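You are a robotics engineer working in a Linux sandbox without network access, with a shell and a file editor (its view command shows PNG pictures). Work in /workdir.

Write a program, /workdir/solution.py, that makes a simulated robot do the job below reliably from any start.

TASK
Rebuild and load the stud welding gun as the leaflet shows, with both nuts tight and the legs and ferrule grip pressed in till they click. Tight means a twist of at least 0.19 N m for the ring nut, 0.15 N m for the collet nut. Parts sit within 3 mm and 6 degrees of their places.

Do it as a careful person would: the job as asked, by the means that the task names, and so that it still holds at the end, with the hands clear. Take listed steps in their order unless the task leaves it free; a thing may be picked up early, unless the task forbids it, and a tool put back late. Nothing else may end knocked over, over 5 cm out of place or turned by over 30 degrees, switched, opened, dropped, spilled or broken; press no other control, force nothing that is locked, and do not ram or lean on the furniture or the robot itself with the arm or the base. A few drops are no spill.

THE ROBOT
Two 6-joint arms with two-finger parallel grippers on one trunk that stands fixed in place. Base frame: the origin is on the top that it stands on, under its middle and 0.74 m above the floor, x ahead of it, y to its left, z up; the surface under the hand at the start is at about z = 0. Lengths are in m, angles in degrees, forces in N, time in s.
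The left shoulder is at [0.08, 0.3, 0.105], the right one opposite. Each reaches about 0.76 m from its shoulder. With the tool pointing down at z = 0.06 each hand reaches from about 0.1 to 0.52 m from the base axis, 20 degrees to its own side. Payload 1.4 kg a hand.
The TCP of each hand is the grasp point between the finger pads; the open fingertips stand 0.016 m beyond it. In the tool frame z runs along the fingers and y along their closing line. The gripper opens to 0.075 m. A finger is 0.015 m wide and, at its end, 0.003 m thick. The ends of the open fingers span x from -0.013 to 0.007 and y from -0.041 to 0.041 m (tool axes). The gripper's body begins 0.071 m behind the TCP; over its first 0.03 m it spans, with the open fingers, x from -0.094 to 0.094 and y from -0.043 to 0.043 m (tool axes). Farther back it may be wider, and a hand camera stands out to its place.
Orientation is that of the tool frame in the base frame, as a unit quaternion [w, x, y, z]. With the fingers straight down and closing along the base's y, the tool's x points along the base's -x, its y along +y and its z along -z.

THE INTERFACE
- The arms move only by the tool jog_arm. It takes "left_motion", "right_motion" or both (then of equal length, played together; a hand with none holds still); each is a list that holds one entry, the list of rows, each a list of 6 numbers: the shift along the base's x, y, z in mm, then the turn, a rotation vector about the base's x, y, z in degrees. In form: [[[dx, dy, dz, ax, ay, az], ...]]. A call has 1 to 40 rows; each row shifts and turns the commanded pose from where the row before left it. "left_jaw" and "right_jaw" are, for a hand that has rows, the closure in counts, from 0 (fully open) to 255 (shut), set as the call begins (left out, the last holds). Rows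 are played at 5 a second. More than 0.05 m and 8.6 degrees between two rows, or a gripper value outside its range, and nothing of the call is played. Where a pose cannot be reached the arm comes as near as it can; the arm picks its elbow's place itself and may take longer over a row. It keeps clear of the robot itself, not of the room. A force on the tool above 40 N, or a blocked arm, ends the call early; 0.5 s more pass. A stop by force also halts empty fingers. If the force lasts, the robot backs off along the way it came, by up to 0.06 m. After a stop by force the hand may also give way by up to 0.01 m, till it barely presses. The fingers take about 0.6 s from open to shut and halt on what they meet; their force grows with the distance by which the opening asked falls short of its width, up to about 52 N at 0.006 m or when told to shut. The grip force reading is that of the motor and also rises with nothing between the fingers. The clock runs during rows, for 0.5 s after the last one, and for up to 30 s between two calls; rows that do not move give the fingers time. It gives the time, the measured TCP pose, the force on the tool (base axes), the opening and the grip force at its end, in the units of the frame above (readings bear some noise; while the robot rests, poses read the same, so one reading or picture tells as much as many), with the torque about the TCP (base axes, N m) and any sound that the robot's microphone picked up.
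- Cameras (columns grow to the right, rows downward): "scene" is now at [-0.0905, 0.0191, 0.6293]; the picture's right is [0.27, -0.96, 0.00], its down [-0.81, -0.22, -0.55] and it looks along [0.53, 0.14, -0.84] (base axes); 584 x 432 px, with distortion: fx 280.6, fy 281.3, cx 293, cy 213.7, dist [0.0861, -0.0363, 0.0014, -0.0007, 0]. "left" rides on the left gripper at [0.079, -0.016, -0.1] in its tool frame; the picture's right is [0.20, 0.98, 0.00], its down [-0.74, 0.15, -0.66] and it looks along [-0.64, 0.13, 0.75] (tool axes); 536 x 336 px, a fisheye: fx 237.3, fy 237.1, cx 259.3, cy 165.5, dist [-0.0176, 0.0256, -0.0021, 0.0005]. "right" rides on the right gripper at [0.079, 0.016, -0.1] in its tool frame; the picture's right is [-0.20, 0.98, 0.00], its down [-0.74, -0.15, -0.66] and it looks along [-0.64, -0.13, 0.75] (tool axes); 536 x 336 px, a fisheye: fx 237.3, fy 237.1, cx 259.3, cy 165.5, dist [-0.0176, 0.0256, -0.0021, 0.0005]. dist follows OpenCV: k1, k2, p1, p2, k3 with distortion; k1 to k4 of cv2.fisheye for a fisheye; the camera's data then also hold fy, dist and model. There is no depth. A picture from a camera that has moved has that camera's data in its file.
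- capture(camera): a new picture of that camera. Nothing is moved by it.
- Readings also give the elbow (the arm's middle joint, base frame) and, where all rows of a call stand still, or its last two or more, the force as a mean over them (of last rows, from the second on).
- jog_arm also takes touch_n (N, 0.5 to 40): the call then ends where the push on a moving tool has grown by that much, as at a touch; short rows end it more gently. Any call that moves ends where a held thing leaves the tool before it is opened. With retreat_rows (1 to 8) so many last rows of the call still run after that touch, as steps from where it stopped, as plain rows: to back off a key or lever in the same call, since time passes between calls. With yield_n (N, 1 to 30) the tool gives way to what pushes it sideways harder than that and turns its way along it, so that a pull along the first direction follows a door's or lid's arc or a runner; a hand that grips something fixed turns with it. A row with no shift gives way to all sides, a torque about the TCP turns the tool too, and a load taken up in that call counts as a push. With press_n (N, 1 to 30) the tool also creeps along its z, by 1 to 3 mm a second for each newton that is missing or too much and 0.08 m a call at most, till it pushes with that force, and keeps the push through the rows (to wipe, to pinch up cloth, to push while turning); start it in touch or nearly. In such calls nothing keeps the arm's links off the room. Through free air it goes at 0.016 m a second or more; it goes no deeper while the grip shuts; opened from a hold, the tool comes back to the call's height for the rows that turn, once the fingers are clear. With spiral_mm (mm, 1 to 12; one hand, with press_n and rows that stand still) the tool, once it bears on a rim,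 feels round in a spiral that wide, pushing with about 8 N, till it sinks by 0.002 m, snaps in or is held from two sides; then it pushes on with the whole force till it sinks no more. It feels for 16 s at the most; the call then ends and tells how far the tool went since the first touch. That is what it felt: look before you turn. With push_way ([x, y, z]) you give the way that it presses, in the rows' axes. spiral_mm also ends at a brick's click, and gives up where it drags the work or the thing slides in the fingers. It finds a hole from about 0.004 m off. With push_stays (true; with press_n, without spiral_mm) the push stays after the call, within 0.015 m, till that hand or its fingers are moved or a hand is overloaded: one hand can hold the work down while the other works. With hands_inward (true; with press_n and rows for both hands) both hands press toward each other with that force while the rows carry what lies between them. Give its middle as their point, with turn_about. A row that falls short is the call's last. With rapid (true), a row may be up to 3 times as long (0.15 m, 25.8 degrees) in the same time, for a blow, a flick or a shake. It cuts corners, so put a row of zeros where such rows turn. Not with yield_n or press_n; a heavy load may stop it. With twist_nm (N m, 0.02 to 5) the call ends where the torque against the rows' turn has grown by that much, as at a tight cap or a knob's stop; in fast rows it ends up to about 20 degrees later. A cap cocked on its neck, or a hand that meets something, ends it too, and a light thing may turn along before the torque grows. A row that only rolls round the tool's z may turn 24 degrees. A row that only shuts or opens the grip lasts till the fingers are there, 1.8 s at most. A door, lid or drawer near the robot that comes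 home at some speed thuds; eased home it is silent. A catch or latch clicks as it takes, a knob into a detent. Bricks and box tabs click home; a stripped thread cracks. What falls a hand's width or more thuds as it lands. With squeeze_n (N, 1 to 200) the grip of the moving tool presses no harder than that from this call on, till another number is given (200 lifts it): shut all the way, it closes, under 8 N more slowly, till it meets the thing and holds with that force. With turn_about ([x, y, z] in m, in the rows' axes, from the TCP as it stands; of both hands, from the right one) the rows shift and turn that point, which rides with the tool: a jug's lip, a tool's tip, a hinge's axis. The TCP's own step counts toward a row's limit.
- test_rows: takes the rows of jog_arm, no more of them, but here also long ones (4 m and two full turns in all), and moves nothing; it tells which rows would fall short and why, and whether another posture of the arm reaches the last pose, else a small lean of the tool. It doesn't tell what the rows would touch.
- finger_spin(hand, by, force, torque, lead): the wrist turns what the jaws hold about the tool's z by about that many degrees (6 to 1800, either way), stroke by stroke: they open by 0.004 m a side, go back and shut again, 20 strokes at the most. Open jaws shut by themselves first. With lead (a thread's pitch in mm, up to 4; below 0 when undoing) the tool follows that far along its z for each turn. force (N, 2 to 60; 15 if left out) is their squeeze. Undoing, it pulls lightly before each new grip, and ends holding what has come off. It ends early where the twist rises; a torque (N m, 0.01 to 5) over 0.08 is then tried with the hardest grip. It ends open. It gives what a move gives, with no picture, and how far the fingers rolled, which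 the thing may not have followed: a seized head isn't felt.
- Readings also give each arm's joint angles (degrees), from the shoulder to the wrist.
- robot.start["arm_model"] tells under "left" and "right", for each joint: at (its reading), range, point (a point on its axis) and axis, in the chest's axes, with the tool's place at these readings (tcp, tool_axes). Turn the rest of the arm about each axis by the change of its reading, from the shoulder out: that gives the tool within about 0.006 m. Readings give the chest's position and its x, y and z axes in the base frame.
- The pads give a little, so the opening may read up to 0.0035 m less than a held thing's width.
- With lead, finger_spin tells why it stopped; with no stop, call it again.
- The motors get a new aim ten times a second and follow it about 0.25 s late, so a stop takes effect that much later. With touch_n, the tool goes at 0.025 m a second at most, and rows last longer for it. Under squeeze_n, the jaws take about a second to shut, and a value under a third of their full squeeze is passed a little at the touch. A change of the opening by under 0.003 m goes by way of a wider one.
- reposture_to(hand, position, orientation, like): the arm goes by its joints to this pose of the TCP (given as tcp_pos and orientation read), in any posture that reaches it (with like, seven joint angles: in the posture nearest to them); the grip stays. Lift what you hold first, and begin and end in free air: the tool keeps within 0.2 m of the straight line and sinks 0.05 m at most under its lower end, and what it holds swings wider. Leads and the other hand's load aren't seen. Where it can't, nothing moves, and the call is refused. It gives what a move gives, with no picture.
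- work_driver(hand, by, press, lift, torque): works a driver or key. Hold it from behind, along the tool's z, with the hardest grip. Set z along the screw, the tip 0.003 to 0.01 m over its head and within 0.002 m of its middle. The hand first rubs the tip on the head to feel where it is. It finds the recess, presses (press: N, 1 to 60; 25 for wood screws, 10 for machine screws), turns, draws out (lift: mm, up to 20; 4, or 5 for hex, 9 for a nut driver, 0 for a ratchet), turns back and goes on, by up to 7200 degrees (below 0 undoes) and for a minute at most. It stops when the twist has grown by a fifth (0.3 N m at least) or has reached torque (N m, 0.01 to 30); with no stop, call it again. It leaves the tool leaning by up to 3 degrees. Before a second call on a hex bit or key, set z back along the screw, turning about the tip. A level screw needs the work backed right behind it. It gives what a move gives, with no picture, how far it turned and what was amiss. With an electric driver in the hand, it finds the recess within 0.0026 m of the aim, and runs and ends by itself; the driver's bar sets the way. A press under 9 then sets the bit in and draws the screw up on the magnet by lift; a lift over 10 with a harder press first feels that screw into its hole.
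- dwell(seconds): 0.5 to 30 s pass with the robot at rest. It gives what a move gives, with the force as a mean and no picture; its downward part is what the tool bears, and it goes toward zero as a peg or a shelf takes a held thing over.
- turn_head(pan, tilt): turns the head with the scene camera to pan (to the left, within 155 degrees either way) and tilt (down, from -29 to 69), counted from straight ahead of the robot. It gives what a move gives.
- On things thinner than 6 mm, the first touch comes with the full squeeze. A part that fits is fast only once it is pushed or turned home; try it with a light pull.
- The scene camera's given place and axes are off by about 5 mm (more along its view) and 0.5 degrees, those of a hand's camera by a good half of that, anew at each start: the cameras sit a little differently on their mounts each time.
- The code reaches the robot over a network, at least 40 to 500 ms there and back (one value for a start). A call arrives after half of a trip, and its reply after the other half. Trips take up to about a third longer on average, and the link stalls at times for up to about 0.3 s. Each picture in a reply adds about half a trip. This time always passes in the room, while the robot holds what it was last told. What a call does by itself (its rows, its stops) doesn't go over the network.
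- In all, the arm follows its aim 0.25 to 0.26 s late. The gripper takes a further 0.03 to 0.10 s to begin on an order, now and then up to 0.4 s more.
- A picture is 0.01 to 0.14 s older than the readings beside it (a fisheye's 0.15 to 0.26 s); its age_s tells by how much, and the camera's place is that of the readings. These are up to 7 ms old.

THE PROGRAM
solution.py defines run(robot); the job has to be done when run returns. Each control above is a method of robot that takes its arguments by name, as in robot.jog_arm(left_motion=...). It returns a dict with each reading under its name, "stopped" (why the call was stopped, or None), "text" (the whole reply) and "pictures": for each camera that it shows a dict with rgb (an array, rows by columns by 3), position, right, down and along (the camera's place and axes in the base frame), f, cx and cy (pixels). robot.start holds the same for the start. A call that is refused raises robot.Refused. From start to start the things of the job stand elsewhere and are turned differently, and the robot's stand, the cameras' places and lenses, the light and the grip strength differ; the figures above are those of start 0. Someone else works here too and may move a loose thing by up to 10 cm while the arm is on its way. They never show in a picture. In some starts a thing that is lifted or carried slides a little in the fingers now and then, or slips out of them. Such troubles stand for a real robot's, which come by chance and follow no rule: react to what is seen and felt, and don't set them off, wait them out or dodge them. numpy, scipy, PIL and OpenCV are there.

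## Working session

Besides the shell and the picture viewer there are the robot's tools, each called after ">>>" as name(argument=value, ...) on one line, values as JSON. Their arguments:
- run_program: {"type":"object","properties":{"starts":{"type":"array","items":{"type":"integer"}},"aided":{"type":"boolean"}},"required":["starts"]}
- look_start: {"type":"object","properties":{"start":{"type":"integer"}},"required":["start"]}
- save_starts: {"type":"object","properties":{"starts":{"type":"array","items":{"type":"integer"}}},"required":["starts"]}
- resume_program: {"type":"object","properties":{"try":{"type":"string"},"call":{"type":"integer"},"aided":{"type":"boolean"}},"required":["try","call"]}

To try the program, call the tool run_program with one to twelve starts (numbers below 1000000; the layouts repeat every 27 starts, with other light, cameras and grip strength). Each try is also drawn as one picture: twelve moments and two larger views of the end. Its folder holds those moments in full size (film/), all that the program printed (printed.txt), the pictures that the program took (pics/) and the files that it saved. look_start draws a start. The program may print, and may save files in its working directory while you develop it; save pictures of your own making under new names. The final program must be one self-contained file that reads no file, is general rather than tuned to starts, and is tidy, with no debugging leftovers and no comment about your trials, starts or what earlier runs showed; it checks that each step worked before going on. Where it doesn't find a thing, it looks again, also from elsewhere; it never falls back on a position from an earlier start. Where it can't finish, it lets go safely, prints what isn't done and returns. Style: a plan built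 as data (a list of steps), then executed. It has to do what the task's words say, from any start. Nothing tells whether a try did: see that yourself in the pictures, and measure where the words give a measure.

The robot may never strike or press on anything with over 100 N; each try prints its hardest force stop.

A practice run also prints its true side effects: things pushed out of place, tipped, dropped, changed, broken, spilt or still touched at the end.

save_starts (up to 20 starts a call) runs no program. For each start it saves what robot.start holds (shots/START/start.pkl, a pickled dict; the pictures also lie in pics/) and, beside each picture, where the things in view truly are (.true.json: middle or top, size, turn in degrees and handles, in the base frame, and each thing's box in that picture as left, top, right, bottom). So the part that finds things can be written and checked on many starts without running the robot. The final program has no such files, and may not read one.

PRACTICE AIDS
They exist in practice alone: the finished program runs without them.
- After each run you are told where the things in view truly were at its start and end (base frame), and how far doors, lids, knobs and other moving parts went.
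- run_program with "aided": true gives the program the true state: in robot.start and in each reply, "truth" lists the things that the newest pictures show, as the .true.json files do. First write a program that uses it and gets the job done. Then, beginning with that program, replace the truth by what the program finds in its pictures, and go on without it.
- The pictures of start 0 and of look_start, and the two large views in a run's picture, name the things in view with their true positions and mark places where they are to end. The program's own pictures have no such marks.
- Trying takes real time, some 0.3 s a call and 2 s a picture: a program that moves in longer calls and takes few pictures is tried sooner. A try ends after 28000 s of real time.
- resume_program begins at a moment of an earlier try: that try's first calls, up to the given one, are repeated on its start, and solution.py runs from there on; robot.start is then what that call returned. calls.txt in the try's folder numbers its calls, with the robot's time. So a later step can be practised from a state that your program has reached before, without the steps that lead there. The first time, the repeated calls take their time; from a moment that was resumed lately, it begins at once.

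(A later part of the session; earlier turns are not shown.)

```bash
cd /workdir; cat src/arm.py src/sight.py
```

```text
from things import *

# ---------------------------------------------------------------- moving the arms


class Trouble(Exception):
    """A step did not work out; it may be tried again."""


def read_pose(reply, side):
    w, x, y, z = reply[side + "_orientation"]
    return pose(np.array(reply[side + "_tcp_pos"]) * 1000, Rotation.from_quat([x, y, z, w]).as_matrix())


def read_joints(reply, side):
    """The joint angles, sharpened with the more finely read position of the TCP."""
    a, sign = reply[side + "_joint angles"], 1 if side == "right" else -1
    q = np.array([sign * a[0], a[1], a[3] - 90, a[4] - 90, sign * (90 - a[5]), -sign * a[6]])
    J = joint_rates(side, q)[:3]
    miss = read_pose(reply, side)[:3, 3] - forward(side, q)[:3, 3]
    return q + J.T @ np.linalg.solve(J @ J.T + 2 * np.eye(3), miss)


class Arm:
    """One arm with soft, sticky joints: its aim has to lead it by the joints' friction."""

    STIFFNESS = np.array([80.0, 80, 80, 10, 10, 10]) * 1000 * RAD ** 2
    FULL_WIDTH = 75.0

    def __init__(self, rig, side, wrist):
        self.rig, self.side, self.wrist = rig, side, wrist
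        self.command = read_pose(rig.reply, side)
        self.friction = np.array([0.34, 0.58, 0.58, 0.38, 0.3, 0.4])
        self.bias = np.zeros(6)
        self.load = None
        self.read(rig.reply)

    def read(self, reply):
        self.joints = read_joints(reply, self.side)
        self.width = reply[self.side + "_width"] * 1000
        self.wrist.move(self.joints)

    @property
    def pose(self):
        return self.wrist.pose

    @property
    def aim(self):
        return inverse(self.side, self.command)

    @property
    def strain(self):
        """How far each joint is pushed back from its aim."""
        return self.aim - self.joints - self.bias

    def give(self, force, torque=(0, 0, 0), point=None):
        """The lead of the joints that makes the hand exert this force (N) and torque (N m)."""
        point = None if point is None else point - self.wrist.offsets[6:]
        rates = joint_rates(self.side, self.joints + self.wrist.offsets[:6], point)
        return rates.T @ np.concatenate([force, np.multiply(torque, 1000 * RAD)]) / self.STIFFNESS

    def play(self, aims, width=None, rest=1, **options):
        """Sends the joint aims as rows; tells whether all were played."""
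        goals = [self.command]
        for aim in aims:
            goals += straight(goals[-1], forward(self.side, aim.clip(*LIMITS[self.side] + [[0.7], [-0.7]])), 45, 8)
        goals = goals[1:] + goals[-1:] * rest
        if width is not None:
            options[self.side + "_jaw"] = round(255 * float(np.clip(1 - width / self.FULL_WIDTH, 0, 1)))
        while goals:
            batch, goals = goals[:40], goals[40:]
            rows = [[*map(float, b[:3, 3] - a[:3, 3]), *map(float, rotvec(b[:3, :3] @ a[:3, :3].T))]
                    for a, b in zip([self.command] + batch, batch)]
            reply = self.rig.call("jog_arm", **{self.side + "_motion": [rows]}, **options)
            self.command = batch[-1]
            if reply["stopped"] or any("out of reach" in key for key in reply):
                self.command = read_pose(reply, self.side)
                return False
        return True

    def follow(self, path, push=0, free=True, **options):
        """Goes through joint angles, leading each joint the way that it is about to turn."""
        start, path = self.joints, np.array(path)
        steps = np.diff(np.vstack([start, path]), axis=0)
        ways = np.sign(steps) * np.minimum(np.abs(steps) * len(path) / 0.12, 1) ** 2
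        done = self.play(path + ways * self.friction + self.bias + push, **options)
        if done and free:
            miss = (path[-1] - self.joints).clip(-0.6, 0.6) * (np.abs(ways[-1]) == 1)
            self.bias += 0.4 * miss
            self.friction = (self.friction + 0.15 * miss * ways[-1]).clip(0.15, 1.2)
        return done

    def joints_along(self, poses):
        path = self.wrist.joints_for(np.array(poses))
        if joint_room(self.side, path).min() < 0:
            raise Trouble(f"the {self.side} arm cannot reach that far")
        return path

    def glide(self, goal, mm=10.0, degrees=4.0, **options):
        """Goes straight to a true pose of the tool, so far per row."""
        return self.follow(self.joints_along(straight(self.pose, goal, mm, degrees)), **options)

    def settle(self, goal, tolerance=0.5, point=(0, 0, 0), tries=4):
        """Brings a point of the tool to where the goal has it; the wrist makes the finest steps."""
        for _ in range(tries):
            miss = apply(goal, point) - apply(self.pose, point)
            askew = norm(rotvec(inv(self.pose) @ goal))
            if norm(miss * [1, 1, 0.5]) < tolerance and askew < 0.6 + tolerance:
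                return True
            step = self.joints_along([goal])[0] - self.joints
            level = joint_rates(self.side, self.joints, apply(forward(self.side, self.joints), point))[:2]
            still = np.abs(step) < [0.25, 0.15, 0.15, 0, 0, 0.4]
            wrist = level[:, 3:5]
            step[3:5] += wrist.T @ np.linalg.solve(wrist @ wrist.T + 0.5 * np.eye(2), level @ (step * still))
            self.follow(between(self.joints, self.joints + step * ~still, 1.5))
        return False

    def relax(self, **options):
        """Takes all strain off the joints, where they are."""
        return self.play([self.joints + self.bias], **options)

    def open_to(self, width):
        self.play([], width=width, rest=2, squeeze_n=200)

    def grip(self, force):
        self.play([], width=0, rest=3, squeeze_n=force)


class Rig:
    """The robot: passes calls on, and keeps the arms' readings and what was heard."""

    def __init__(self, robot, belief):
        self.robot, self.reply, self.heard = robot, robot.start, []
        self.arms = {side: Arm(self, side, Wrist(belief, side)) for side in SIDES}

    def call(self, control, **arguments):
        try:
            self.reply = getattr(self.robot, control)(**arguments)
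        except self.robot.Refused as refusal:
            raise Trouble(f"{control} was refused: {refusal}") from refusal
        for arm in self.arms.values():
            arm.read(self.reply)
        self.heard += [str(value) for key, value in self.reply.items() if "heard" in key]
        return self.reply

    def picture(self, camera):
        return Picture(self.robot.capture(camera=camera)["pictures"][camera])
from arm import *

# ---------------------------------------------------------------- measuring in pictures

FIXED = [1e-3] * 6


def upright(mm, degrees=0.0):
    """The doubt about something that is known to stand on the table."""
    return [mm, mm, 0.15, 0.1, 0.1, max(degrees, 1e-3)]


class Body(Frame):
    """A rigid thing with a known shape; it counts only once it has been found."""

    def __init__(self, belief, name, shape, T=None):
        super().__init__(belief, np.eye(4) if T is None else T, FIXED)
        self.name, self.shape, self.found = name, shape, T is not None
        corners = np.concatenate([solid.corners for solid in shape])
        self.low, self.high = corners.min(0), corners.max(0)
        self.middle, self.radius = (self.low + self.high) / 2, norm(self.high - self.low) / 2

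    def put(self, T, sigma, parent=None):
        super().put(T, sigma, parent)
        self.found = True

    def distance(self, points):
        local = apply(inv(self.pose), points)
        gaps = np.linalg.norm(np.maximum(np.maximum(self.low - local, local - self.high), 0), axis=1)
        near = np.flatnonzero(gaps < 90)
        gaps[near] = np.min([solid.distance(local[near]) for solid in self.shape], axis=0)
        return gaps


class View:
    """One picture, and the measuring of bodies by their edges in it."""

    def __init__(self, world, name, picture):
        self.world, self.name, self.picture = world, name, picture
        self.camera = world.cameras[name]
        self.hands = {side: hand_shape(side, arm.width) for side, arm in world.arms.items()}
        self.balls = np.concatenate([np.concatenate(arm_balls(arm.wrist, arm.joints)[:6])
                                     for side, arm in world.arms.items() if side != name])

    def in_front(self, body=None):
        """All shapes that may hide the body, with their poses in the camera."""
        back = inv(self.camera.pose)
        others = [other for other in self.world.bodies if other.found and other is not body]
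        if body is not None:
            middle = apply(back @ body.pose, body.middle)
            ray, reach = unit(middle), norm(middle) + body.radius

            def crosses(other):
                centre = apply(back @ other.pose, other.middle)
                return norm(centre - ray * np.clip(centre @ ray, 0, reach)) < other.radius + body.radius

            others = filter(crosses, others)
        return ([(other.shape, back @ other.pose) for other in others]
                + [(shape, back @ self.world.arms[side].pose) for side, shape in self.hands.items()]
                + [([Balls(self.balls)], back)])

    def fit(self, shape, predicted, doubt, covers):
        """The pose near the predicted one that lays the shape on the picture's edges."""
        outline = Outline(self.picture, shape, predicted, covers)
        if len(outline) < 12:
            return None
        T, flow = predicted, outline.flow(predicted)
        if np.einsum("nij,jk,nik->", flow, doubt, flow) / len(outline) > 1:
            T = predicted @ twist(outline.search(predicted, doubt)[0])
        for i, blur in enumerate((1.5, 1.2, 1.0, 0.8, 0.8)):
            if i % 2 == 0 and T is not predicted:
                outline = Outline(self.picture, shape, T, covers)
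                if len(outline) < 12:
                    return None
            weights, values, trust = outline.equations(T, blur)
            values = values + weights @ untwist(inv(predicted) @ T)
            error = doubt @ weights.T @ np.linalg.solve(weights @ doubt @ weights.T + np.eye(6), values)
            T = predicted @ twist(error)
        return Fit(T, weights, values, trust, outline)

    def find(self, body, extra=0):
        T = self.world.belief.relative(self.camera, body)[0]
        return self.fit(body.shape, T, self.world.belief.doubt(self.camera, body) + extra, self.in_front(body))

    def measure(self, body, least=0.42):
        """Sharpens the belief with the body's edges; tells whether it was seen where expected."""
        fit = self.find(body) if body.found else None
        if fit is None or fit.trust < least:
            return False
        self.world.belief.fuse(self.camera, body, fit.weights, fit.values)
        return True

    def measure_fingers(self):
        belief, wrist = self.world.belief, self.camera.parent
        fit = self.fit(self.hands[self.name], inv(self.camera.local), belief.doubt(self.camera, wrist), [])
        if fit is not None and fit.trust > 0.3:
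            belief.fuse(self.camera, wrist, fit.weights, fit.values)


@dataclass
class Fit:
    pose: np.ndarray
    weights: np.ndarray
    values: np.ndarray
    trust: float
    outline: Outline


def arm_balls(wrist, q, tool_balls=None):
    """For each link, and for the tool, its balls in the base frame at joint angles (..., 6)."""
    poses = link_poses(wrist.side, q + wrist.offsets[:6])
    groups = []
    for i, balls in enumerate([*LINK_BALLS, *([] if tool_balls is None else [tool_balls])]):
        balls, T = np.asarray(balls, float), poses[..., i, :, :]
        centres = balls[:, :3] @ np.swapaxes(T[..., :3, :3], -1, -2) + T[..., None, :3, 3] + wrist.offsets[6:]
        groups.append(np.concatenate([centres, np.broadcast_to(balls[:, 3:], centres.shape[:-1] + (1,))], -1))
    return groups
```

```bash
cd /workdir; cat src/space.py src/world.py src/grasps.py src/handling.py
```

```text
from sight import *

# ---------------------------------------------------------------- keeping clear


def ball_gaps(a, b):
    """The smallest gap between the balls a (n, i, 4) and b (n or 1, j, 4)."""
    squares = ((a[..., :3] ** 2).sum(-1)[:, :, None] + (b[..., :3] ** 2).sum(-1)[:, None]
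               - 2 * a[..., :3] @ np.swapaxes(b[..., :3], 1, 2))
    return (np.sqrt(squares.clip(0)) - a[:, :, None, 3] - b[:, None, :, 3]).min((1, 2))


def load_balls(body, T):
    """Balls that enclose a body held at T in the tool."""
    size = body.high - body.low
    axis = int(size.argmax())
    radius = np.sort(size)[1] / 2
    steps = np.linspace(radius * 0.6, size[axis] - radius * 0.6, int(size[axis] / radius)) - size[axis] / 2
    centres = body.middle + steps[:, None] * np.eye(3)[axis]
    return np.column_stack([apply(T, centres), np.full(len(steps), radius * 1.1)])


class Space:
    """The room that one arm has, with its fingers open so wide and a load in them."""

    BULK = 9
    KEEP_OUT = box((-48, 48), (-106, 106), (0, 55))

    def __init__(self, world, arm, width, load=None, ignore=(), alone=False):
        self.arm = arm
        self.tool = hand_balls(arm.side, width)
        if load is not None:
            self.tool = np.vstack([self.tool, load_balls(*load)])
        self.bodies = [body for body in world.bodies
                       if body.found and body not in ignore and not isinstance(body.parent, Wrist)]
        other = world.other(arm)
        groups = arm_balls(other.wrist, other.joints, hand_balls(other.side, other.width))
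        self.other = np.concatenate(groups[:1] if alone else [*groups[:6], groups[6][:25]])[None]
        self.tips = None if alone else np.append(other.pose[:3, 3], 25 + other.width / 2)[None, None]

    def gaps(self, q):
        """For joint angles (n, 6): the gap of the fingers and load, that of all else, and the lowest height."""
        groups = arm_balls(self.arm.wrist, np.nan_to_num(q), self.tool)
        balls = np.concatenate(groups[1:], 1)
        flat = balls.reshape(-1, 4)
        near = (np.min([body.distance(flat[:, :3]) for body in self.bodies], 0) - flat[:, 3]).reshape(len(q), -1)
        fine = slice(balls.shape[1] - len(self.tool) + self.BULK, None)
        hand = np.concatenate(groups[3:], 1)
        heights = hand[..., 2] - hand[..., 3]
        bulk = hand[:, :hand.shape[1] - len(self.tool) + self.BULK]
        feet = np.min([self.KEEP_OUT.distance(bulk[..., :3].reshape(-1, 3) - SHOULDER[side] * [1, 1, 0])
                       for side in SIDES], 0).reshape(len(q), -1) - bulk[..., 3]
        rest = [near[:, :fine.start].min(1), heights[:, :bulk.shape[1]].min(1), feet.min(1) + 10,
                ball_gaps(hand, np.concatenate(groups[:2], 1)) + 8, ball_gaps(balls, self.other) - 15,
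                joint_room(self.arm.side, q) * 8]
        if self.tips is not None:
            rest.append(ball_gaps(balls, self.tips) - 10)
        return near[:, fine].min(1), np.min(rest, 0), heights.min(1)

    def room(self, q, floor=45):
        """The gap on the way: that to anything, or to what may stand unseen on the table."""
        fine, rest, lowest = self.gaps(q)
        return np.minimum(np.minimum(fine, rest), lowest - floor)

    def path(self, goal, wanted):
        """Joint angles that lead from where the arm is to the goal, or None."""
        ends = np.array([self.arm.joints, goal])
        scale = np.array([1.0, 1, 1, 0.6, 0.45, 0.25])
        spare = self.room(ends) - 2

        def free(a, b):
            q = np.array(between(a, b, 1.6 / scale))
            away = np.linalg.norm((q[:, None] - ends) * scale, axis=2)
            needed = np.minimum(wanted, (spare + 0.7 * away).min(1))
            return all((self.room(q[i]) >= needed[i]).all() for i in (slice(len(q) // 2 % 5, None, 5), slice(None)))

        def grow(tree, target):
            nodes, parents = tree
            i = int(np.linalg.norm((np.array(nodes) - target) * scale, axis=1).argmin())
            for q in between(nodes[i], target, 14 / scale):
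                if not free(nodes[i], q):
                    return None
                nodes.append(q)
                parents.append(i)
                i = len(nodes) - 1
            return i

        def branch(tree, i):
            return [tree[0][i]] + (branch(tree, tree[1][i]) if i else [])

        if free(*ends):
            return list(ends)
        rng = np.random.default_rng(1)
        trees = ([ends[0]], [0]), ([ends[1]], [0])
        for turn in range(600):
            a, b = trees[turn % 2], trees[1 - turn % 2]
            share = rng.uniform()
            target = share * ends[0] + (1 - share) * ends[1] + rng.normal(size=6) * (10 + turn / 15) * [1, 1, 1, 1, .5, .5]
            size = len(a[0])
            grow(a, target.clip(*LIMITS[self.arm.side]))
            met = grow(b, a[0][-1]) if len(a[0]) > size else None
            if met is not None:
                way = branch(a, len(a[0]) - 1)[::-1] + branch(b, met)[1:]
                return self.shortened(way[::-1] if turn % 2 else way, free)
        return None

    @staticmethod
    def shortened(way, free):
        short = [0]
        while short[-1] < len(way) - 1:
            short.append(next(j for j in range(len(way) - 1, short[-1], -1)
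                              if j == short[-1] + 1 or free(way[short[-1]], way[j])))
        return [way[i] for i in short]


def paced(side, corners):
    """Rows of joint angles along a path's legs, slower where each leg begins and ends."""
    rows = []
    for a, b in zip(corners, corners[1:]):
        poses = forward(side, np.linspace(a, b, 9))
        length = np.linalg.norm(np.diff(poses[:, :3, 3], axis=0), axis=1).sum()
        turn = sum(norm(rotvec(inv(A) @ B)) for A, B in zip(poses, poses[1:]))
        t = np.array(between(0.0, 1.0, 1 / max(length / 26, turn / 5.5, np.abs(b - a).max() / 6, 2)))
        rows += list(a + (b - a) * (t - 0.11 * np.sin(2 * np.pi * t))[:, None])
    return rows
from space import *

# ---------------------------------------------------------------- the bench and what stands on it


@dataclass
class Kind:
    """A kind of part. It is held across width, with the fingertips at one of tips over its foot."""
    shape: list
    height: float
    width: float
    tips: tuple
    squeeze: float = 45
    period: float = 0


KINDS = {
    "plunge spring": Kind(SPRING, 22, 17.3, (12,), 25),
    "gun piston": Kind(PISTON, 58, 17.6, (36,), period=90),
    "ring nut": Kind(RING_NUT, 16, 47, (3,)),
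    "dust bellows": Kind(BELLOWS, 21, 29.5, (5,), 25),
    "stud collet": Kind(COLLET, 38, 11.4, (21,), 35),
    "collet nut": Kind(COLLET_NUT, 16, 26, (3,)),
    "long weld stud": Kind(STUD, 50, 7.2, (26,)),
    "first gun leg": Kind(LEG, 118, 9.6, (62, 84)),
    "second gun leg": Kind(LEG, 118, 9.6, (62, 84)),
    "foot plate": Kind(FOOT_PLATE, 11, 39.3, (1.8,), period=180),
    "ferrule grip": Kind(GRIP, 20, 30, (12.3,)),
    "ceramic ferrule": Kind(FERRULE, 16, 16.6, (7.5,), 20),
}
IN_RACK = {"long weld stud": (0, 0, 4), "first gun leg": (0, -50, 4), "second gun leg": (0, -100, 4)}


class Part(Body):
    def __init__(self, belief, name):
        self.kind = KINDS[name]
        super().__init__(belief, name, self.kind.shape)


class World:
    def __init__(self, robot):
        self.belief = Belief()
        self.rig = Rig(robot, self.belief)
        self.arms = self.rig.arms
        pictures = {name: Picture(data) for name, data in robot.start["pictures"].items()}
        self.cameras = {"scene": Frame(self.belief, pictures["scene"].given, [4, 4, 6, 0.45, 0.45, 0.45])}
        for side, arm in self.arms.items():
            mount = inv(read_pose(robot.start, side)) @ pictures[side].given
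            self.cameras[side] = Frame(self.belief, mount, [2, 2, 3.5, 0.3, 0.3, 0.3], arm.wrist)
        self.gun, self.rack, self.leaflet, self.wall = (
            Body(self.belief, *entry) for entry in
            (("gun body", GUN), ("rack", RACK), ("leaflet", LEAFLET), ("wall", BACK_WALL)))
        self.parts = {name: Part(self.belief, name) for name in KINDS}
        own = [Body(self.belief, "mast", MAST, np.eye(4))]
        own += [Body(self.belief, "arm foot", ARM_FOOT, pose(SHOULDER[side] * [1, 1, 0])) for side in SIDES]
        self.bodies = [self.gun, self.rack, self.leaflet, self.wall, *own, *self.parts.values()]
        self.first_views = {name: View(self, name, picture) for name, picture in pictures.items()}
        for side in SIDES:
            self.first_views[side].measure_fingers()

    def other(self, arm):
        return self.arms[SIDES[arm.side == "left"]]

    def look(self, camera):
        """Takes a picture and finds the camera's true place from the fixtures that it shows."""
        view = View(self, camera, self.rig.picture(camera))
        if camera in SIDES:
            view.measure_fingers()
        for fixture in sorted((self.gun, self.rack), key=lambda body: norm(body.position - view.camera.position)):
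            view.measure(fixture)
        return view
from world import *

# ---------------------------------------------------------------- choosing how to hold a part

APPROACH = 22


def holding(tip, yaw, pitch):
    """The tool's pose in the frame of a part whose foot lies tip below the fingertips."""
    R = pointing(yaw, pitch)
    on_axis = R @ (1 + 2.5 * np.clip(pitch / 22, -1, 1), 0, 15.6 - max(pitch - 30, 0) * 0.12)
    lowest = min((R @ (x, 0, 15.6))[2] for x in (-4.5, 7.5))
    return pose((-on_axis[0], -on_axis[1], tip - lowest), R)


def grasps_of(kind):
    """The poses of the tool in a part's frame that may hold it, and what each costs."""
    yaws = {0: [0], 90: np.arange(0, 90, 15), 180: np.arange(-30, 31, 10)}[kind.period]
    found = [(holding(tip, yaw, pitch), 4 * i + (yaw / 25) ** 2 * (kind.period == 180))
             for i, tip in enumerate(kind.tips) for yaw in yaws for pitch in range(0, 61, 5)]
    return tuple(np.array(column) for column in zip(*found))


def spins(kind, T):
    """The poses that are the same as T for a part of this kind."""
    return np.array([T @ pose(R=rot_z(a)) for a in np.arange(0, 360, kind.period or 10)])


def posture_costs(space, tools, rise):
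    """What it costs to have the hand anywhere from each tool pose to rise above it."""
    side = space.arm.side
    columns = tools.reshape(-1, 1, 4, 4).repeat(4, 1)
    columns[..., 2, 3] += np.linspace(0, rise, 4)
    q = space.arm.wrist.joints_for(columns)
    across, along = columns[:, 0, :3, 1], columns[:, 0, :3, 2]
    ahead = np.cross(across, UP)
    pitch = np.arctan2((along * ahead).sum(1), -along[:, 2]) / RAD
    yaw = np.arccos((unit(ahead) * unit((columns[:, 0, :3, 3] - SHOULDER[side]) * [1, 1, 0])).sum(1).clip(-1, 1)) / RAD
    stretch = np.nan_to_num(-q[..., 2].min(1) - 35).clip(0)
    costs = ((pitch - 10) / 20) ** 2 + (yaw / 45) ** 2 + (across[:, 2] / 0.15) ** 2 + (stretch / 8) ** 2
    costs[(joint_room(side, q).min(1) < 2) | (stretch > 31) | (costs > 40)] = np.inf
    reached = np.flatnonzero(np.isfinite(costs))
    for start in range(0, len(reached), 60):
        i = reached[start:start + 60]
        fine, rest, lowest = (gap.reshape(-1, 4).min(1) for gap in space.gaps(q[i].reshape(-1, 6)))
        clear = (fine > 0.5) & (rest > 5) & (lowest > 0)
        costs[i] += np.where(clear, 20 / (fine + 2).clip(1) + 120 / (rest + 2).clip(1), np.inf)
    return costs.reshape(tools.shape[:-2])


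@dataclass
class Place:
    """A pose of a part in a frame (None is the table), and the straight way down to it."""
    frame: Body
    local: np.ndarray
    rise: float

    @property
    def pose(self):
        return self.local if self.frame is None else self.frame.pose @ self.local


def hold_costs(world, part, arm, place, grasps, opening):
    """For each grasp the cost of holding the part at the place, and the best of its equal poses there."""
    space = Space(world, arm, part.kind.width + opening, ignore=[part], alone=True)
    poses = spins(part.kind, place.pose)
    costs = posture_costs(space, poses[:, None] @ grasps, place.rise)
    return costs.min(0), poses[costs.argmin(0)]


@dataclass
class Move:
    """One carry of a part: with which arm, from which pose of the tool, and where to."""
    cost: float
    arm: Arm
    tool: np.ndarray
    place: Place


def headroom(part, tool):
    """How far the fingertips have to rise from a grasp to be over the part."""
    top = apply(part.pose, np.concatenate([solid.corners for solid in part.shape]))[:, 2].max()
    return top - apply(tool, (1.5, 0, 15.6))[2] + 3


def next_move(world, part, seat, stops):
    """The first move of the best route to the seat: straight there, or by way of one of the stops."""
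    grasps, base = grasps_of(part.kind)

    def options(place, opening):
        return {arm: hold_costs(world, part, arm, place, grasps, opening) for arm in world.arms.values()}

    def carry(here, there, place):
        moves = []
        for arm, (costs, poses) in here.items():
            total = costs + there[arm][0] + base
            best = int(total.argmin())
            moves.append(Move(total[best], arm, poses[best] @ grasps[best], place))
        return min(moves, key=lambda move: move.cost)

    rise = headroom(part, part.pose @ grasps[0]) + APPROACH
    start, end = options(Place(None, part.pose, rise), 12), options(seat, 7)
    best = carry(start, end, seat)
    for stop in stops() if best.cost > 32 else ():
        between_moves = options(stop, 12)
        move = carry(start, between_moves, stop)
        move.cost += carry(between_moves, end, seat).cost + 8
        best = min(best, move, key=lambda move: move.cost)
    if not np.isfinite(best.cost):
        raise Trouble(f"no arm can bring the {part.name} to its place")
    return best
from grasps import *

# ---------------------------------------------------------------- taking and leaving parts


def travel(world, arm, goal, width=None):
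    """Takes the arm, with its load, clear of everything to a true pose of the tool."""
    q = arm.joints_along([goal])[0]
    load = None if arm.load is None else (arm.load, arm.load.local)
    space = Space(world, arm, max(arm.width, width or 0), load)
    unsure = np.sqrt(np.trace(world.belief.doubt(None, arm.wrist)[:3, :3]))
    way = space.path(q, 22 + unsure) or space.path(q, 10 + unsure / 2)
    if way is None:
        raise Trouble(f"no free way for the {arm.side} arm")
    options = {} if width is None else dict(width=width, squeeze_n=200)
    if not arm.follow(paced(arm.side, way), **options):
        raise Trouble(f"the {arm.side} arm was stopped on its way")


def grasp_frame(part):
    """The middle of the fingers' contact, with y along their closing line, in the frame of a held part."""
    return pose((0, 0, (KINDS[part.name].tip + part.high[2]) / 2), part.local[:3, :3].T)


def close_on(world, arm, part, force=30):
    arm.grip(force)
    part.ride(arm.wrist)
    arm.load = part
    part.loosen([0.4, 3, 0.4, 2, 1.0, 2], grasp_frame(part))
    centre_in_fingers(part)


def centre_in_fingers(part):
    """Takes in that flat pads hold a round part midway between them, with its axis along their faces."""
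    at = apply(part.local, grasp_frame(part)[:3, 3])
    axis = part.local[:3, 2]
    centred = shifted(turned(part.local, np.cross(axis, axis * [1, 0, 1]) / RAD, at), [0, -at[1], 0])
    part.tie(part.parent, centred, [1e3, 0.15, 1e3, 0.3, 1e3, 0.3], grasp_frame(part))


def take(world, part, hold):
    arm, kind = hold.arm, KINDS[part.name]
    take_turn = hold.take - bearing(part.pose[:, 0])

    def grasp(lift=0.0):
        yaw = bearing(part.pose[:, 0]) + take_turn if kind.period == 180 else hold.take
        return holding(part.position + lift * UP, kind.tip, yaw, hold.pitch)

    clear = part.high[2] - kind.tip
    travel(world, arm, grasp(clear + 25), kind.width + 12)
    if not world.look(arm.side).measure(part):
        raise Trouble(f"the {part.name} is not where it was")
    arm.glide(grasp(clear + 5), 6)
    world.look(arm.side).measure(part)
    arm.settle(grasp(clear + 5), 1.2)
    arm.glide(grasp(1), 3)
    world.look(arm.side).measure(part)
    arm.settle(grasp(), 0.6)
    close_on(world, arm, part)
    arm.glide(shifted(arm.pose, (20 + 18 * (part.name in IN_RACK)) * UP), 4)
    world.look(arm.side).measure(part)


def tool_for(part, goal):
    """The pose of the tool that brings the held part to the goal."""
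    if not KINDS[part.name].period:
        goal = turned(goal, UP * wrap(bearing(part.pose[:, 0]) - bearing(goal[:, 0])), goal[:3, 3])
    return goal @ inv(part.local)
```

```bash
cd /workdir; cat tmp/harness.py tmp/devworld.py tmp/exp.py tmp/show.py tmp/reach.py solution.py py; cat dev.py view.py; ls runs
```

```text
import sys,pickle,traceback,time,os
sys.path[:0]=['/workdir','/workdir/src','/workdir/tmp']
from devworld import *
import sight
np.set_printoptions(precision=2,suppress=True,linewidth=170)
LOG=[];STATE=dict(calls=0,tag='',truth=None,t=0)
class Spy:
    def __init__(s,robot): s._r=robot;s.Refused=robot.Refused;s.start=robot.start;STATE['truth']=robot.start.get('truth')
    def __getattr__(s,k):
        def f(**kw):
            STATE['calls']+=1;r=getattr(s._r,k)(**kw)
            if r.get('truth'): STATE['truth']=r['truth']
            STATE['t']=r.get('time_s',STATE['t'])
            extra={k:v for k,v in r.items() if not any(x in k for x in ('tcp_pos','orientation','_force','mean force','torque','_width','joint angles','elbow','chest','head pan','time_s','text','pictures','truth','stopped','joints allow','stops so far','taken','pictures taken'))}
            if extra or r.get('stopped'): print('  !',STATE['calls'],k,r.get('stopped') or '',extra)
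            return r
        return f
def hook(View):
    _init=View.__init__;_fit=View.fit;_find=View.find
    def init(s,world,name,picture):
        _init(s,world,name,picture)
        s.rec=dict(rgb=picture.rgb,data=(picture.given,picture.f,picture.c,picture.k,picture.fisheye),cam=name,tag=STATE['tag'],call=STATE['calls'],fits=[],t=STATE['t'],truth=STATE['truth'],
            joints={k:a.joints for k,a in world.arms.items()},width={k:a.width for k,a in world.arms.items()},view=s);LOG.append(s.rec)
        if len(LOG)>1: freeze(LOG[-2])
    def fit(s,shape,predicted,doubt,covers):
        f=_fit(s,shape,predicted,doubt,covers)
        if f is not None: s.rec['fits'].append((getattr(s,'who','fingers'),f.trust,f.outline.project(f.pose)[0],untwist(inv(predicted)@f.pose),f.pose))
        s.who='fingers';freeze(s.rec,True);return f
    def find(s,body,*a,**k): s.who=body.name;return _find(s,body,*a,**k)
    View.__init__,View.fit,View.find=init,fit,find
def freeze(rec,keep=False):
    v=rec.get('view')
    if v is None: return
    if keep or 'camT' not in rec:
        rec['camT']=v.camera.pose;rec['mount']=v.camera.local;rec['poses']={b.name:b.pose for b in v.world.bodies if b.found};rec['wrists']={k:a.pose for k,a in v.world.arms.items()}
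        rec['parents']={b.name:getattr(b.parent,'side',getattr(b.parent,'name',None)) for b in v.world.bodies if b.found}
hook(sight.View)
def truths(things):
    T={}
    for t in things:
        n=t['name']
        if n in T: n+='2'
        T[n]=pose([t['centre'][0]*1000,t['centre'][1]*1000,t['foot_top_z'][0]*1000],rot_z(t['yaw']))
    return T
def told(name):
    return [(t['centre'],t['foot_top_z'],t['tilt'],t['yaw']) for t in STATE['truth'] or [] if t['name'] in name]
def checkpoint(w,name,extra=None):
    r=w.rig.robot;w.rig.robot=None;fv=w.first_views;w.first_views=None;rep=w.rig.reply;w.rig.reply={k:v for k,v in rep.items() if k!='pictures'}
    pickle.dump((w,STATE['calls'],extra),open(f'cp_{name}.pkl','wb'));w.rig.robot=r;w.first_views=fv;print('== checkpoint',name,'call',STATE['calls'],'t',STATE['t'])
def restore(robot,path):
    w,STATE['calls'],extra=pickle.load(open(path,'rb'));w.rig.robot=Spy(robot);return w,extra
def guarded(f):
    def run(robot):
        t=time.time()
        try: f(robot)
        except Exception: print(traceback.format_exc()[-1200:])
        for r in LOG: freeze(r);r.pop('view',None)
        pickle.dump(LOG,open('log.pkl','wb'));print('real %.0f s cpu %.0f s'%(time.time()-t,time.process_time()))
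    return run
def tag(t): STATE['tag']=t
from grasps import *
import dev
NAMES={'first gun leg':'gun leg','second gun leg':'gun leg2'}
class Fake:
    Refused=ValueError
    def __init__(s,start): s.start=start
def seed(w,T,noise=2):
    rng=np.random.default_rng(0);n=lambda T,a=1:T@twist(np.r_[rng.normal(size=2)*noise,0,0,0,rng.normal()*a*(noise>0)])
    w.gun.put(n(T['gun'],.5),upright(4,1.5));w.rack.put(n(T['rack'],.5),upright(4,1.5));w.leaflet.put(T['leaflet'],upright(4,1));w.wall.put(T['gun']@pose([447,0,0]),FIXED)
    for name,b in w.parts.items():
        if name in IN_RACK: b.put(pose(IN_RACK[name]),[.5,.5,.3,1,1,1e-3],w.rack)
        else:
            if name in T: b.put(n(T[name],2),upright(4,5 if KINDS[name].period else 0))
from harness import *
from handling import *
def rel(w,b): return untwist(inv(w.gun.pose)@b.pose)
def park(w,arm):
    s=1 if arm.side=='left' else -1
    travel(w,arm,pose(SHOULDER[arm.side]*[1,1,0]+rot_z(s*50)@[230,0,170],pointing(s*50,10)))
def target(w,b,xy,z,yaw=0):
    kind=KINDS[b.name];y=bearing((inv(w.gun.pose)@b.pose)[:,0])
    return tool_for(b,w.gun.pose@pose([*xy,z],rot_z(y-wrap(y-yaw,kind.period or 360))))
def bring(w,b,hold,xy,z,yaw=0):
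    arm=hold.arm;kind=KINDS[b.name]
    travel(w,arm,holding(apply(w.gun.pose,[*xy,z+14]),kind.tip,hold.leave,hold.pitch))
    for dz,tol in ((14,0),(4,1),(4,.5)):
        if tol: print(' settle',arm.settle(target(w,b,xy,z+dz,yaw),tol,b.local[:3,3]))
        v=w.look(arm.side);v.measure(b);print(' hover',rel(w,b),np.sqrt(np.diag(w.belief.doubt(w.gun,b))),told(b.name))
def wrench(arm,point):
    rates=joint_rates(arm.side,arm.joints+arm.wrist.offsets[:6],point-arm.wrist.offsets[6:])
    f=np.linalg.solve(rates.T,arm.strain*arm.STIFFNESS);return np.r_[f[:3],f[3:]/1000/RAD]
def lower(w,b,xy,z,yaw=0,mm=1.5,look=True,force=0):
    arm=w.arms[b.parent.side]
    arm.glide(target(w,b,xy,z,yaw),mm,free=False,push=arm.give([0,0,-force],point=b.position))
    print(' lowered to',z,force,rel(w,b),'F',w.rig.reply[arm.side+'_force'],wrench(arm,b.position))
    if look: w.look(arm.side).measure(b);print('   seen',rel(w,b),told(b.name))
def leave(w,b,up=25):
    arm=w.arms[b.parent.side];arm.relax();b.ride(w.gun);arm.load=None;arm.open_to(KINDS[b.name].width+7);rise(arm,up)
    w.look(arm.side);print(' left',told(b.name))
def hand_yaw(w,arm): return wrap(bearing(-arm.pose[:,0])-outward(arm,w.gun.position))
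def turn(w,b,arm,angle,force=3,lead=0,step=6,look=True,**o):
    c=b.position*[1,1,0]*0+apply(w.gun.pose,[0,0,rel(w,b)[2]]);T0=shifted(arm.pose,(c-b.position))
    poses=[shifted(turned(T0,UP*a,c),UP*lead*a/360) for a in between(0.,angle,step)]
    ok=arm.follow(arm.joints_along(poses),push=arm.give([0,0,-force],point=c),free=False,**o)
    r=w.rig.reply;print(' turned',angle,'yaw %.1f'%hand_yaw(w,arm),rel(w,b)[:3],'F',r[arm.side+'_force'],'T',r[arm.side+'_ft_torque'],'Tz %.2f'%wrench(arm,c)[5],arm.strain,end='')
    if look: w.look(arm.side);print([t[1:] for t in told(b.name)],end='')
    print();return ok
def on_axis(w,b,z=None):
    r=inv(w.gun.pose)@b.pose;b.tie(w.gun,pose([0,0,r[2,3]],rot_z(bearing(r[:,0]))),[.3,.3,1e3,.4,.4,1e3])
def regrip(w,b,arm,yaw,pitch,force=30):
    kind=KINDS[b.name];arm.relax();b.ride(w.gun);r=b.local;b.put(pose([0,0,r[2,3]],rot_z(bearing(r[:,0]))),[.1,.1,.5,.1,.1,1e-3],w.gun);arm.load=None;arm.open_to(kind.width+10)
    p=b.position
    arm.follow(arm.joints_along([holding(p,kind.tip,outward(arm,p)+y,pitch) for y in between(hand_yaw(w,arm),yaw,7)]))
    w.look(arm.side).measure(b);arm.settle(holding(b.position,kind.tip,outward(arm,p)+yaw,pitch),1);arm.grip(force);b.ride(arm.wrist);arm.load=b
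    print('regrip',arm.width,rel(w,b))
def rise(arm,dz):
    T=shifted(arm.pose,dz*UP)
    for p in range(0,40,3):
        G=turned(T,-p*T[:3,1],apply(T,[0,0,15]))
        if joint_room(arm.side,arm.wrist.joints_for(G))>2: break
    arm.glide(G,5)
import sys
from dev import *
def pic(r):
    p=Picture.__new__(Picture);p.rgb=r['rgb'];p.fisheye=r['data'][4];return p
def full(r):
    g,f,c,k,fe=r['data'];return Picture(dict(right=g[:3,0],down=g[:3,1],along=g[:3,2],position=g[:3,3]/1000,rgb=r['rgb'],f=f[0],fy=f[1],cx=c[0],cy=c[1],dist=k[:5 if not fe else 4],model='fisheye' if fe else None))
def show(L,idx,cols=3,half=(100,75),out=600,dots=True,centre=None,path='/workdir/tmp/a.png'):
    ims=[]
    for i in idx:
        r=L[i];pts=[f[2] for f in r['fits'] if f[0]!='fingers'] if dots else []
        if r['cam']=='scene': im=overlay(pic(r),pts,centre=(292,216),half=(292,292*half[1]/half[0]),out=out,gain=1.3)
        else: im=overlay(pic(r),pts,centre=centre or (268,135),half=half,out=out,gain=1.3)
        ims.append(im)
    sheet(ims,cols,path,labels=['%d %s %s'%(i,L[i]['cam'],L[i]['tag']) for i in idx])
def table(L,idx=None):
    for i in idx or range(len(L)):
        r=L[i];print(i,r['cam'],r['tag'],r['call'],' '.join('%s:%.2f%s'%(f[0].split()[-1][:6],f[1],np.round(f[3],1).tolist() if f[0]!='fingers' and '-v' in sys.argv else '') for f in r['fits']))
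if __name__=='__main__':
    a=[x for x in sys.argv[1:] if x[0]!='-'];run=glob.glob('/workdir/runs/%s*'%a[0])[0] if a and a[0]!='last' else None;L=load(run)
    idx=[j for x in a[1:] for j in (range(int(x.split(':')[0]),min(len(L),int(x.split(':')[1]))) if ':' in x else [int(x)])]
    if '-t' in sys.argv or not idx: table(L,idx)
    if idx: show(L,idx,dots='-n' not in sys.argv,**(dict(half=(260,165),out=620,centre=(260,166)) if '-w' in sys.argv else {}))
from devworld import *
import time
SEATS=[('plunge spring',(0,0,114),125),('gun piston',(0,0,112),125),('ring nut',(0,0,120),170),('dust bellows',(0,0,131),170),('stud collet',(0,0,154),170),('collet nut',(0,0,161),192),('long weld stud',(0,0,173),192),('first gun leg',(0,46,90),114),('second gun leg',(0,-46,90),114),('foot plate',(0,0,194),223),('ferrule grip',(0,0,194),223),('ceramic ferrule',(0,0,208),223)]
for s in range(27):
    w=World(Fake(dev.start(s)));T=dev.truth(s);seed(w,T,0);out=[];t=time.time()
    for n,at,entry in SEATS:
        b=w.parts[n];seat=Place(w.gun,pose(at,rot_z(90)),entry-at[2]+10)
        try:
            m=next_move(w,b,seat,lambda:[]);out.append('%s%2d/%2d'%(m.arm.side[0].upper(),m.cost,round(lean(inv(pose(R=DOWN))@m.tool))) if b.found else '   ?  ')
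        except Trouble: out.append(' NONE ')
        b.put(seat.local if 'spring' not in n else pose((0,0,90)),FIXED,w.gun)
    print('%2d'%s,T['gun'][:2,3].round(),' '.join(out),'%.1f'%(time.time()-t))
import sys
sys.path[:0]=['/workdir/tmp']
from exp import *
@guarded
def run(robot):
    w,_=restore(robot,'/workdir/runs/020_start14/cp_leg_down.pkl')
    L,R=w.arms['left'],w.arms['right']
    b=w.parts['first gun leg']
    for f in (0,2,4,6,8):
        lower(w,b,(0,46),89.5,force=f,look=False)
        if w.rig.heard: break
    print(w.rig.reply['text'].split('\n')[-3:]);w.rig.heard.clear()
    leave(w,b,25);b.put(pose([0,46,90]),FIXED,w.gun)
    for name,xy,z,zs in (('second gun leg',(0,-46),114,(108,104,100,94,91)),('foot plate',(0,0),223,(215,210,205,200,195,192,189)),('ferrule grip',(0,0),223,(215,208,203,199,196,193)),('ceramic ferrule',(0,0),223,(218,212,208,204,201))):
        b=w.parts[name];tag(name);yaw=90*(name=='foot plate')
        holds=ways_to_hold(w,b,w.gun.pose@pose([*xy,z-6],rot_z(yaw)),20,[R]);print([(h.pitch,round(h.cost,1)) for h in holds]);hold=holds[0];print(name,hold.arm.side,hold.pitch,hold.take,hold.leave)
        take(w,b,hold);print(' taken',hold.arm.width,told(name));bring(w,b,hold,xy,z,yaw)
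        checkpoint(w,name.split()[-1]+'_over')
        for zz in zs: lower(w,b,xy,zz,yaw,mm=2)
        if name in ('second gun leg','ferrule grip'):
            z=rel(w,b)[2]-1
            for f in (0,2,4,6,8,11,14,18):
                if w.rig.heard: break
                lower(w,b,xy,z,force=f,look=False)
            w.rig.heard.clear()
        leave(w,b,25)
        z=told(name)[-1][1][0]*1000 if 'leg' not in name else 90;b.put(pose([*xy,z],rot_z(yaw)),FIXED,w.gun)
        checkpoint(w,name.split()[-1])
    park(w,R);w.look('scene')
#!/bin/bash
PYTHONPATH=$PYTHONPATH:/workdir:/workdir/src:/workdir/tmp exec python3 "$@"
import sys,json,pickle,glob
sys.path.insert(0,'/workdir/src');sys.path.insert(0,'/workdir')
from geo import *
from view import *
np.set_printoptions(precision=2,suppress=True,linewidth=170)
def truth(s): 
    T={}
    for t in json.load(open(f'/workdir/shots/{s}/pics/000_scene.true.json'))['things']:
        n=t['name']
        if n in T: n+='2'
        T[n]=pose([t['centre'][0]*1000,t['centre'][1]*1000,t['foot_top_z'][0]*1000],rot_z(t['yaw']))
    st=T['long weld stud'];T['rack']=pose(st[:3,3]*[1,1,0],st[:3,:3]@rot_z(90));T['gun']=T['rack']@pose([-50,245,0])
    return T
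def start(s): return pickle.load(open(f'/workdir/shots/{s}/start.pkl','rb'))
def overlay(pic,pts,scale=4,centre=None,half=None,out=None,flip=None,gain=1):
    allp=np.concatenate([p for p in pts if len(p)]) if centre is None else None
    if centre is None:
        lo,hi=allp.min(0),allp.max(0);centre=(lo+hi)/2;half=(hi-lo).max()/2*1.1+6
    if np.isscalar(half): half=(half,half)
    if out is not None: scale=out/(2*half[0])
    W,H=int(2*half[0]*scale),int(2*half[1]*scale);s=-scale if (pic.fisheye if flip is None else flip) else scale
    M=np.array([[s,0,W/2-s*centre[0]],[0,s,H/2-s*centre[1]]])
    im=cv2.warpAffine(pic.rgb,M,(W,H),flags=cv2.INTER_CUBIC)
    if gain!=1: im=(255*(im/255.)**(1/gain)).astype(np.uint8)
    cols=[(0,255,0),(255,0,255),(0,255,255),(255,255,0),(255,0,0)]
    for k,p in enumerate(pts):
        for u in (p@M[:,:2].T+M[:,2] if len(p) else []):
            cv2.circle(im,(int(u[0]*16),int(u[1]*16)),14,cols[k%5],-1,cv2.LINE_AA,4)
    return im
def fit6(pic,shape,T,bodies=(),prior=None,spreads=(5,4,3,2,1.5,1,.8,.7),spacing=2):
    T0=T;L=np.diag(1/np.array(prior if prior is not None else [20,20,20,6,6,6.])**2)
    for k,s in enumerate(spreads):
        if k%2==0: o=Outline(pic,shape,T,bodies,spacing)
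        if len(o)<5: return T,0,o
        for _ in range(2):
            u,n=o.project(T);J=o.jacobian(T,u,n);r,w=o.match(u,n,s);W=w/(s*s)
            d=np.linalg.solve(J.T@(J*W[:,None])+L,J.T@(W*r)-L@untwist(inv(T0)@T));T=T@twist(d)
    return T,w.mean(),o
def slide(pic,o,T,reach=30):
    u,n=o.project(T);g=cv2.GaussianBlur(pic.tones,(0,0),0.9)
    gx=cv2.Sobel(g,cv2.CV_32F,1,0)/8;gy=cv2.Sobel(g,cv2.CV_32F,0,1)/8
    xx,xy,yy=(gx*gx).sum(2),(gx*gy).sum(2),(gy*gy).sum(2);F=np.dstack([xx-yy,2*xy])/(xx+yy+16)[...,None]
    S=np.stack(np.meshgrid(*[np.arange(-reach,reach+1.)]*2),-1).reshape(-1,2)
    v=pic.sample(u[:,None]+S,F);sc=(v[...,0]*(n[:,0]**2-n[:,1]**2)[:,None]+v[...,1]*(2*n[:,0]*n[:,1])[:,None]).mean(0)
    b=S[sc.argmax()];c=u.mean(0);r0,r1=pic.ray(c),pic.ray(c+b)
    return pose(R=rot(np.cross(r0,r1)/RAD))@T,sc.max()
import pickle,cv2,numpy as np,glob,sys
def last(): return sorted(glob.glob('/workdir/runs/*/'))[-1]
def load(run=None): return pickle.load(open((run or last())+'/log.pkl','rb'))
def sheet(ims,cols,path='/workdir/tmp/a.png',labels=None):
    ims=[np.ascontiguousarray(i) for i in ims]
    h=max(i.shape[0] for i in ims);w=max(i.shape[1] for i in ims)
    out=np.zeros((h*((len(ims)+cols-1)//cols),w*cols,3),np.uint8)
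    for k,i in enumerate(ims):
        i=i.copy()
        if labels is not None: cv2.putText(i,str(labels[k]),(4,16),0,0.5,(0,255,0),1)
        out[k//cols*h:k//cols*h+i.shape[0],k%cols*w:k%cols*w+i.shape[1]]=i
    cv2.imwrite(path,out[:,:,::-1])
def up(im,s): return cv2.resize(np.ascontiguousarray(im),None,fx=s,fy=s,interpolation=cv2.INTER_CUBIC)
002_start1
004_start16
005_start6
006_start14
007_start4
008_start0
009_start0
010_start0
011_start14
012_start14
013_start14
014_start14
015_start14
016_start14
017_start14
018_start14
019_start14
020_start14
021_start14
```

View /workdir/start0/pics/000_scene.png

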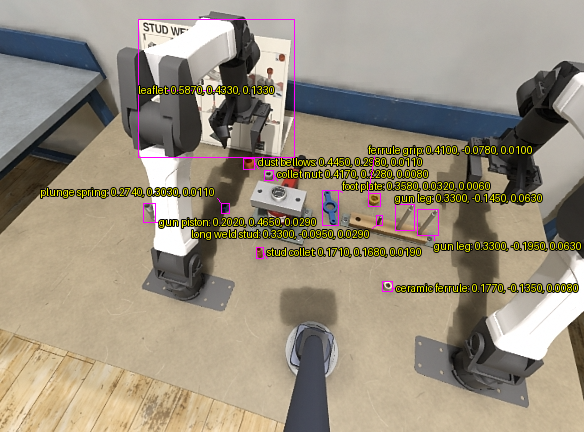

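```bash
cd /workdir; ./py tmp/reach.py; grep -h "taken\|left" runs/01[1-9]*/printed.txt runs/02*/printed.txt | cut -c1-150 | head -40
```

```text
 0 [280. 150.] L10/10 L 5/15 L 6/10 L13/20 L10/20 L 9/20 L11/30 L 9/35 R 7/30 L18/25 L11/25 L10/25 2.7
 1 [330.   0.] L 9/15 L 4/20 R 9/20 L13/20 L10/25 R 8/25 R13/30 R13/35 R 7/25 L 8/30 R18/40 R11/30 2.7
 2 [330.   0.] R10/15 L12/25 L 9/20 R17/35 L18/35 R17/40 R13/30 R13/35 R 7/25 L 9/30 R10/30 R12/30 2.8
 3 [375. 191.] L16/20 L 6/30 L 7/15 L12/20 L 8/20 L 6/20 L12/30 L11/25 L 9/25 L18/25 L17/40 L11/25 2.4
 4 [375. 191.] L16/10 L 4/25 L 7/15 L12/15 L 7/20 L 7/20 L12/30 L11/25 L 9/25 L16/30 L13/30 L10/25 2.7
 5 [375. 191.] L15/10 L 6/25 L13/15 L14/15 L 8/20 L 6/20 L12/30 L11/25 L 9/25 L16/40 L13/30 L10/25 2.7
 6 [330. 100.] L11/10 L 4/15 L 7/15 L14/15 L 8/20 L 9/20 L11/35 L12/45 R 7/30 R23/40 L11/25 R16/40 2.7
 7 [330. 100.] L10/10 L 4/15 L 9/15 L15/15 L 7/20 L 7/20 L11/35 L12/45 R 7/30 L12/30 R18/40 L13/35 2.7
 8 [330.  50.] R18/40 L 4/20 L 7/15 L17/30 R 8/30 L 7/20 L12/40 R15/40 R 7/25 R12/35 R14/35 R14/35 2.8
 9 [280. 150.] L11/15 L13/35 L12/10 L12/15 R16/40 L 7/20 L11/30 L 9/35 R 7/30 L15/25 L12/25 L12/30 2.7
10 [330. 100.] L15/15 L 8/15 R12/35 L12/15 L 7/20 L12/20 L11/35 L12/45 R 7/30 L17/40 R18/45 L10/30 2.9
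11 [280. 100.] L10/10 L 5/15 L11/10 L14/15 L11/25 L 6/20 L11/30 L11/45 R 7/25 R16/40 L11/25 L10/25 2.9
12 [330. 150.] L10/10 L 4/15 L 7/15 L11/15 L13/20 L 8/20 L11/30 L10/40 R 8/35 R21/45 L13/25 L19/30 2.6
13 [330. 150.] L13/10 L 3/15 L 8/15 L12/15 L 7/20 L 9/20 L11/30 L10/40 R 8/35 L13/25 L11/25 L13/25 2.7
14 [330. 100.] L10/10 L 7/20 L 9/15 L12/15 L 8/25 L 7/20 L11/35 L12/45 R 7/30 L13/35 R16/40 L10/25 2.6
15 [280. 150.] L17/10  NONE  L 6/10 L12/15 L 8/20 L 6/20 L11/30 L 9/35 R 7/30 R19/45 L18/25 L10/25 2.8
16 [ 280. -150.] R12/30 R 6/15 R 9/10 R18/10 R17/35 R 9/20 R12/35 R10/15 R 7/25 R12/30 R11/25 L20/45 2.7
17 [330.   0.] R10/15 L 4/20 L 7/20 L12/20 R 8/25 L14/25 R13/30 R13/35 R 7/25 R 9/30 R11/30 R11/30 2.6
18 [330. 100.] L 9/10 L 7/20 L13/30 L12/15 L 7/20 L 6/20 L11/35 L12/45 R 7/30 R23/40 L12/30 R15/40 2.7
19 [330. 100.] R15/30 L 5/15 L 7/15 L18/15 R10/35 L 6/20 L11/35 L13/45 R 7/30 L 9/30 L10/30 R16/40 2.5
20 [330. 100.]  NONE  R20/40 L 8/15 L15/15 L 8/20 L 7/20 L11/35 L12/45 R 7/30 R14/40 L18/45 L16/25 2.5
21 [233.  21.] L13/10 L 9/25 L 9/15 L16/15 R 8/20 L16/35 L11/35 R10/25 R 8/25 R15/35 L10/25 R18/30 3.2
22 [330. 100.] L11/10 L 3/15 L11/30 L14/15 R10/35 L 7/20 L11/35 L12/45 R 7/30 L13/30 L10/25 L10/30 2.7
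23 [330. 100.] L12/10 L 4/20 L10/15 L12/15 L14/40 L 7/20 L11/35 L12/45 R 7/30 L14/25 L18/35 L19/30 2.8
24 [280. 100.] L10/10 L 4/15 L 9/15 L16/15 L13/40 L16/40 L11/30 L11/45 R 7/25 R18/40 L10/25 R15/35 2.9
25 [280.  50.] L13/10 L 9/25 L18/35 L13/25 R 9/25 L 7/20 L11/35 L14/50 R 7/20 R13/30 R14/30 R21/30 3.0
26 [280.  50.] R14/15 L 9/25 L 7/15 R17/30 R21/35 R 8/25 L11/35 L14/50 R 7/20 R 9/30 L10/30 R12/30 3.2
left True False
  ! 3 pictures  {'taken': ''}
  ! 5 pictures  {'taken': ''}
  ! 8 pictures  {'taken': ''}
  ! 14 pictures  {'taken': ''}
 taken 16.8 [   7.24    0.18   29.24 -162.25  -67.54   13.61] [([0.152, 0.123, 0.032], [0.021, 0.044], 1, 105.0)]
  ! 16 pictures  {'taken': ''}
  ! 19 pictures  {'taken': ''}
  ! 21 pictures  {'taken': ''}
  ! 23 pictures  {'taken': ''}
  ! 27 pictures  {'taken': ''}
 left [([0.329, 0.101, 0.101], [0.09, 0.112], 0, 92.0)]
  ! 29 pictures  {'taken': ''}
  ! 31 pictures  {'taken': ''}
  ! 33 pictures  {'taken': ''}
  ! 36 pictures  {'taken': ''}
 taken 17.3 [  20.11    0.21   55.47  113.43 -119.59  -19.18] [([0.224, 0.307, 0.047], [0.018, 0.076], 0, -44.0)]
  ! 38 pictures  {'taken': ''}
  ! 42 pictures  {'taken': ''}
  ! 47 pictures  {'taken': ''}
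  ! 49 pictures  {'taken': ''}
  ! 51 pictures  {'taken': ''}
  ! 53 pictures  {'taken': ''}
  ! 55 pictures  {'taken': ''}
  ! 57 pictures  {'taken': ''}
  ! 59 pictures  {'taken': ''}
  ! 63 pictures  {'taken': ''}
 left [([0.33, 0.1, 0.141], [0.112, 0.17], 0, -90.0)]
 taken 45.8 [  5.93   0.18  18.76 139.07 -99.23 -18.25] [([0.241, 0.252, 0.029], [0.02, 0.037], 0, -91.0)]
left_tcp_pos: [0.3259, 0.0959, 0.1398]
left_orientation: [0.113, -0.371, 0.921, 0.044]
left_force: [-0.6, 2.3, 0.6]
left_ft_torque: [-0.1, 0.0, 0.01]
left_width: 0.047
left_grip_force: 30.5
left_joint angles: [37.0, 13.4, 0.0, 85.0, 79.2, 103.7, 80.6]
left_elbow: [0.1262, 0.2502, 0.3616]
left joints allow a turn about the tool's z of: [210.0, -30.0]
  ! 184 pictures stopped in row 6 (left hand): the torque grew by the amount asked; the commanded pose is now the measured one {}
left_tcp_pos: [0.3312, 0.0997, 0.1335]
```

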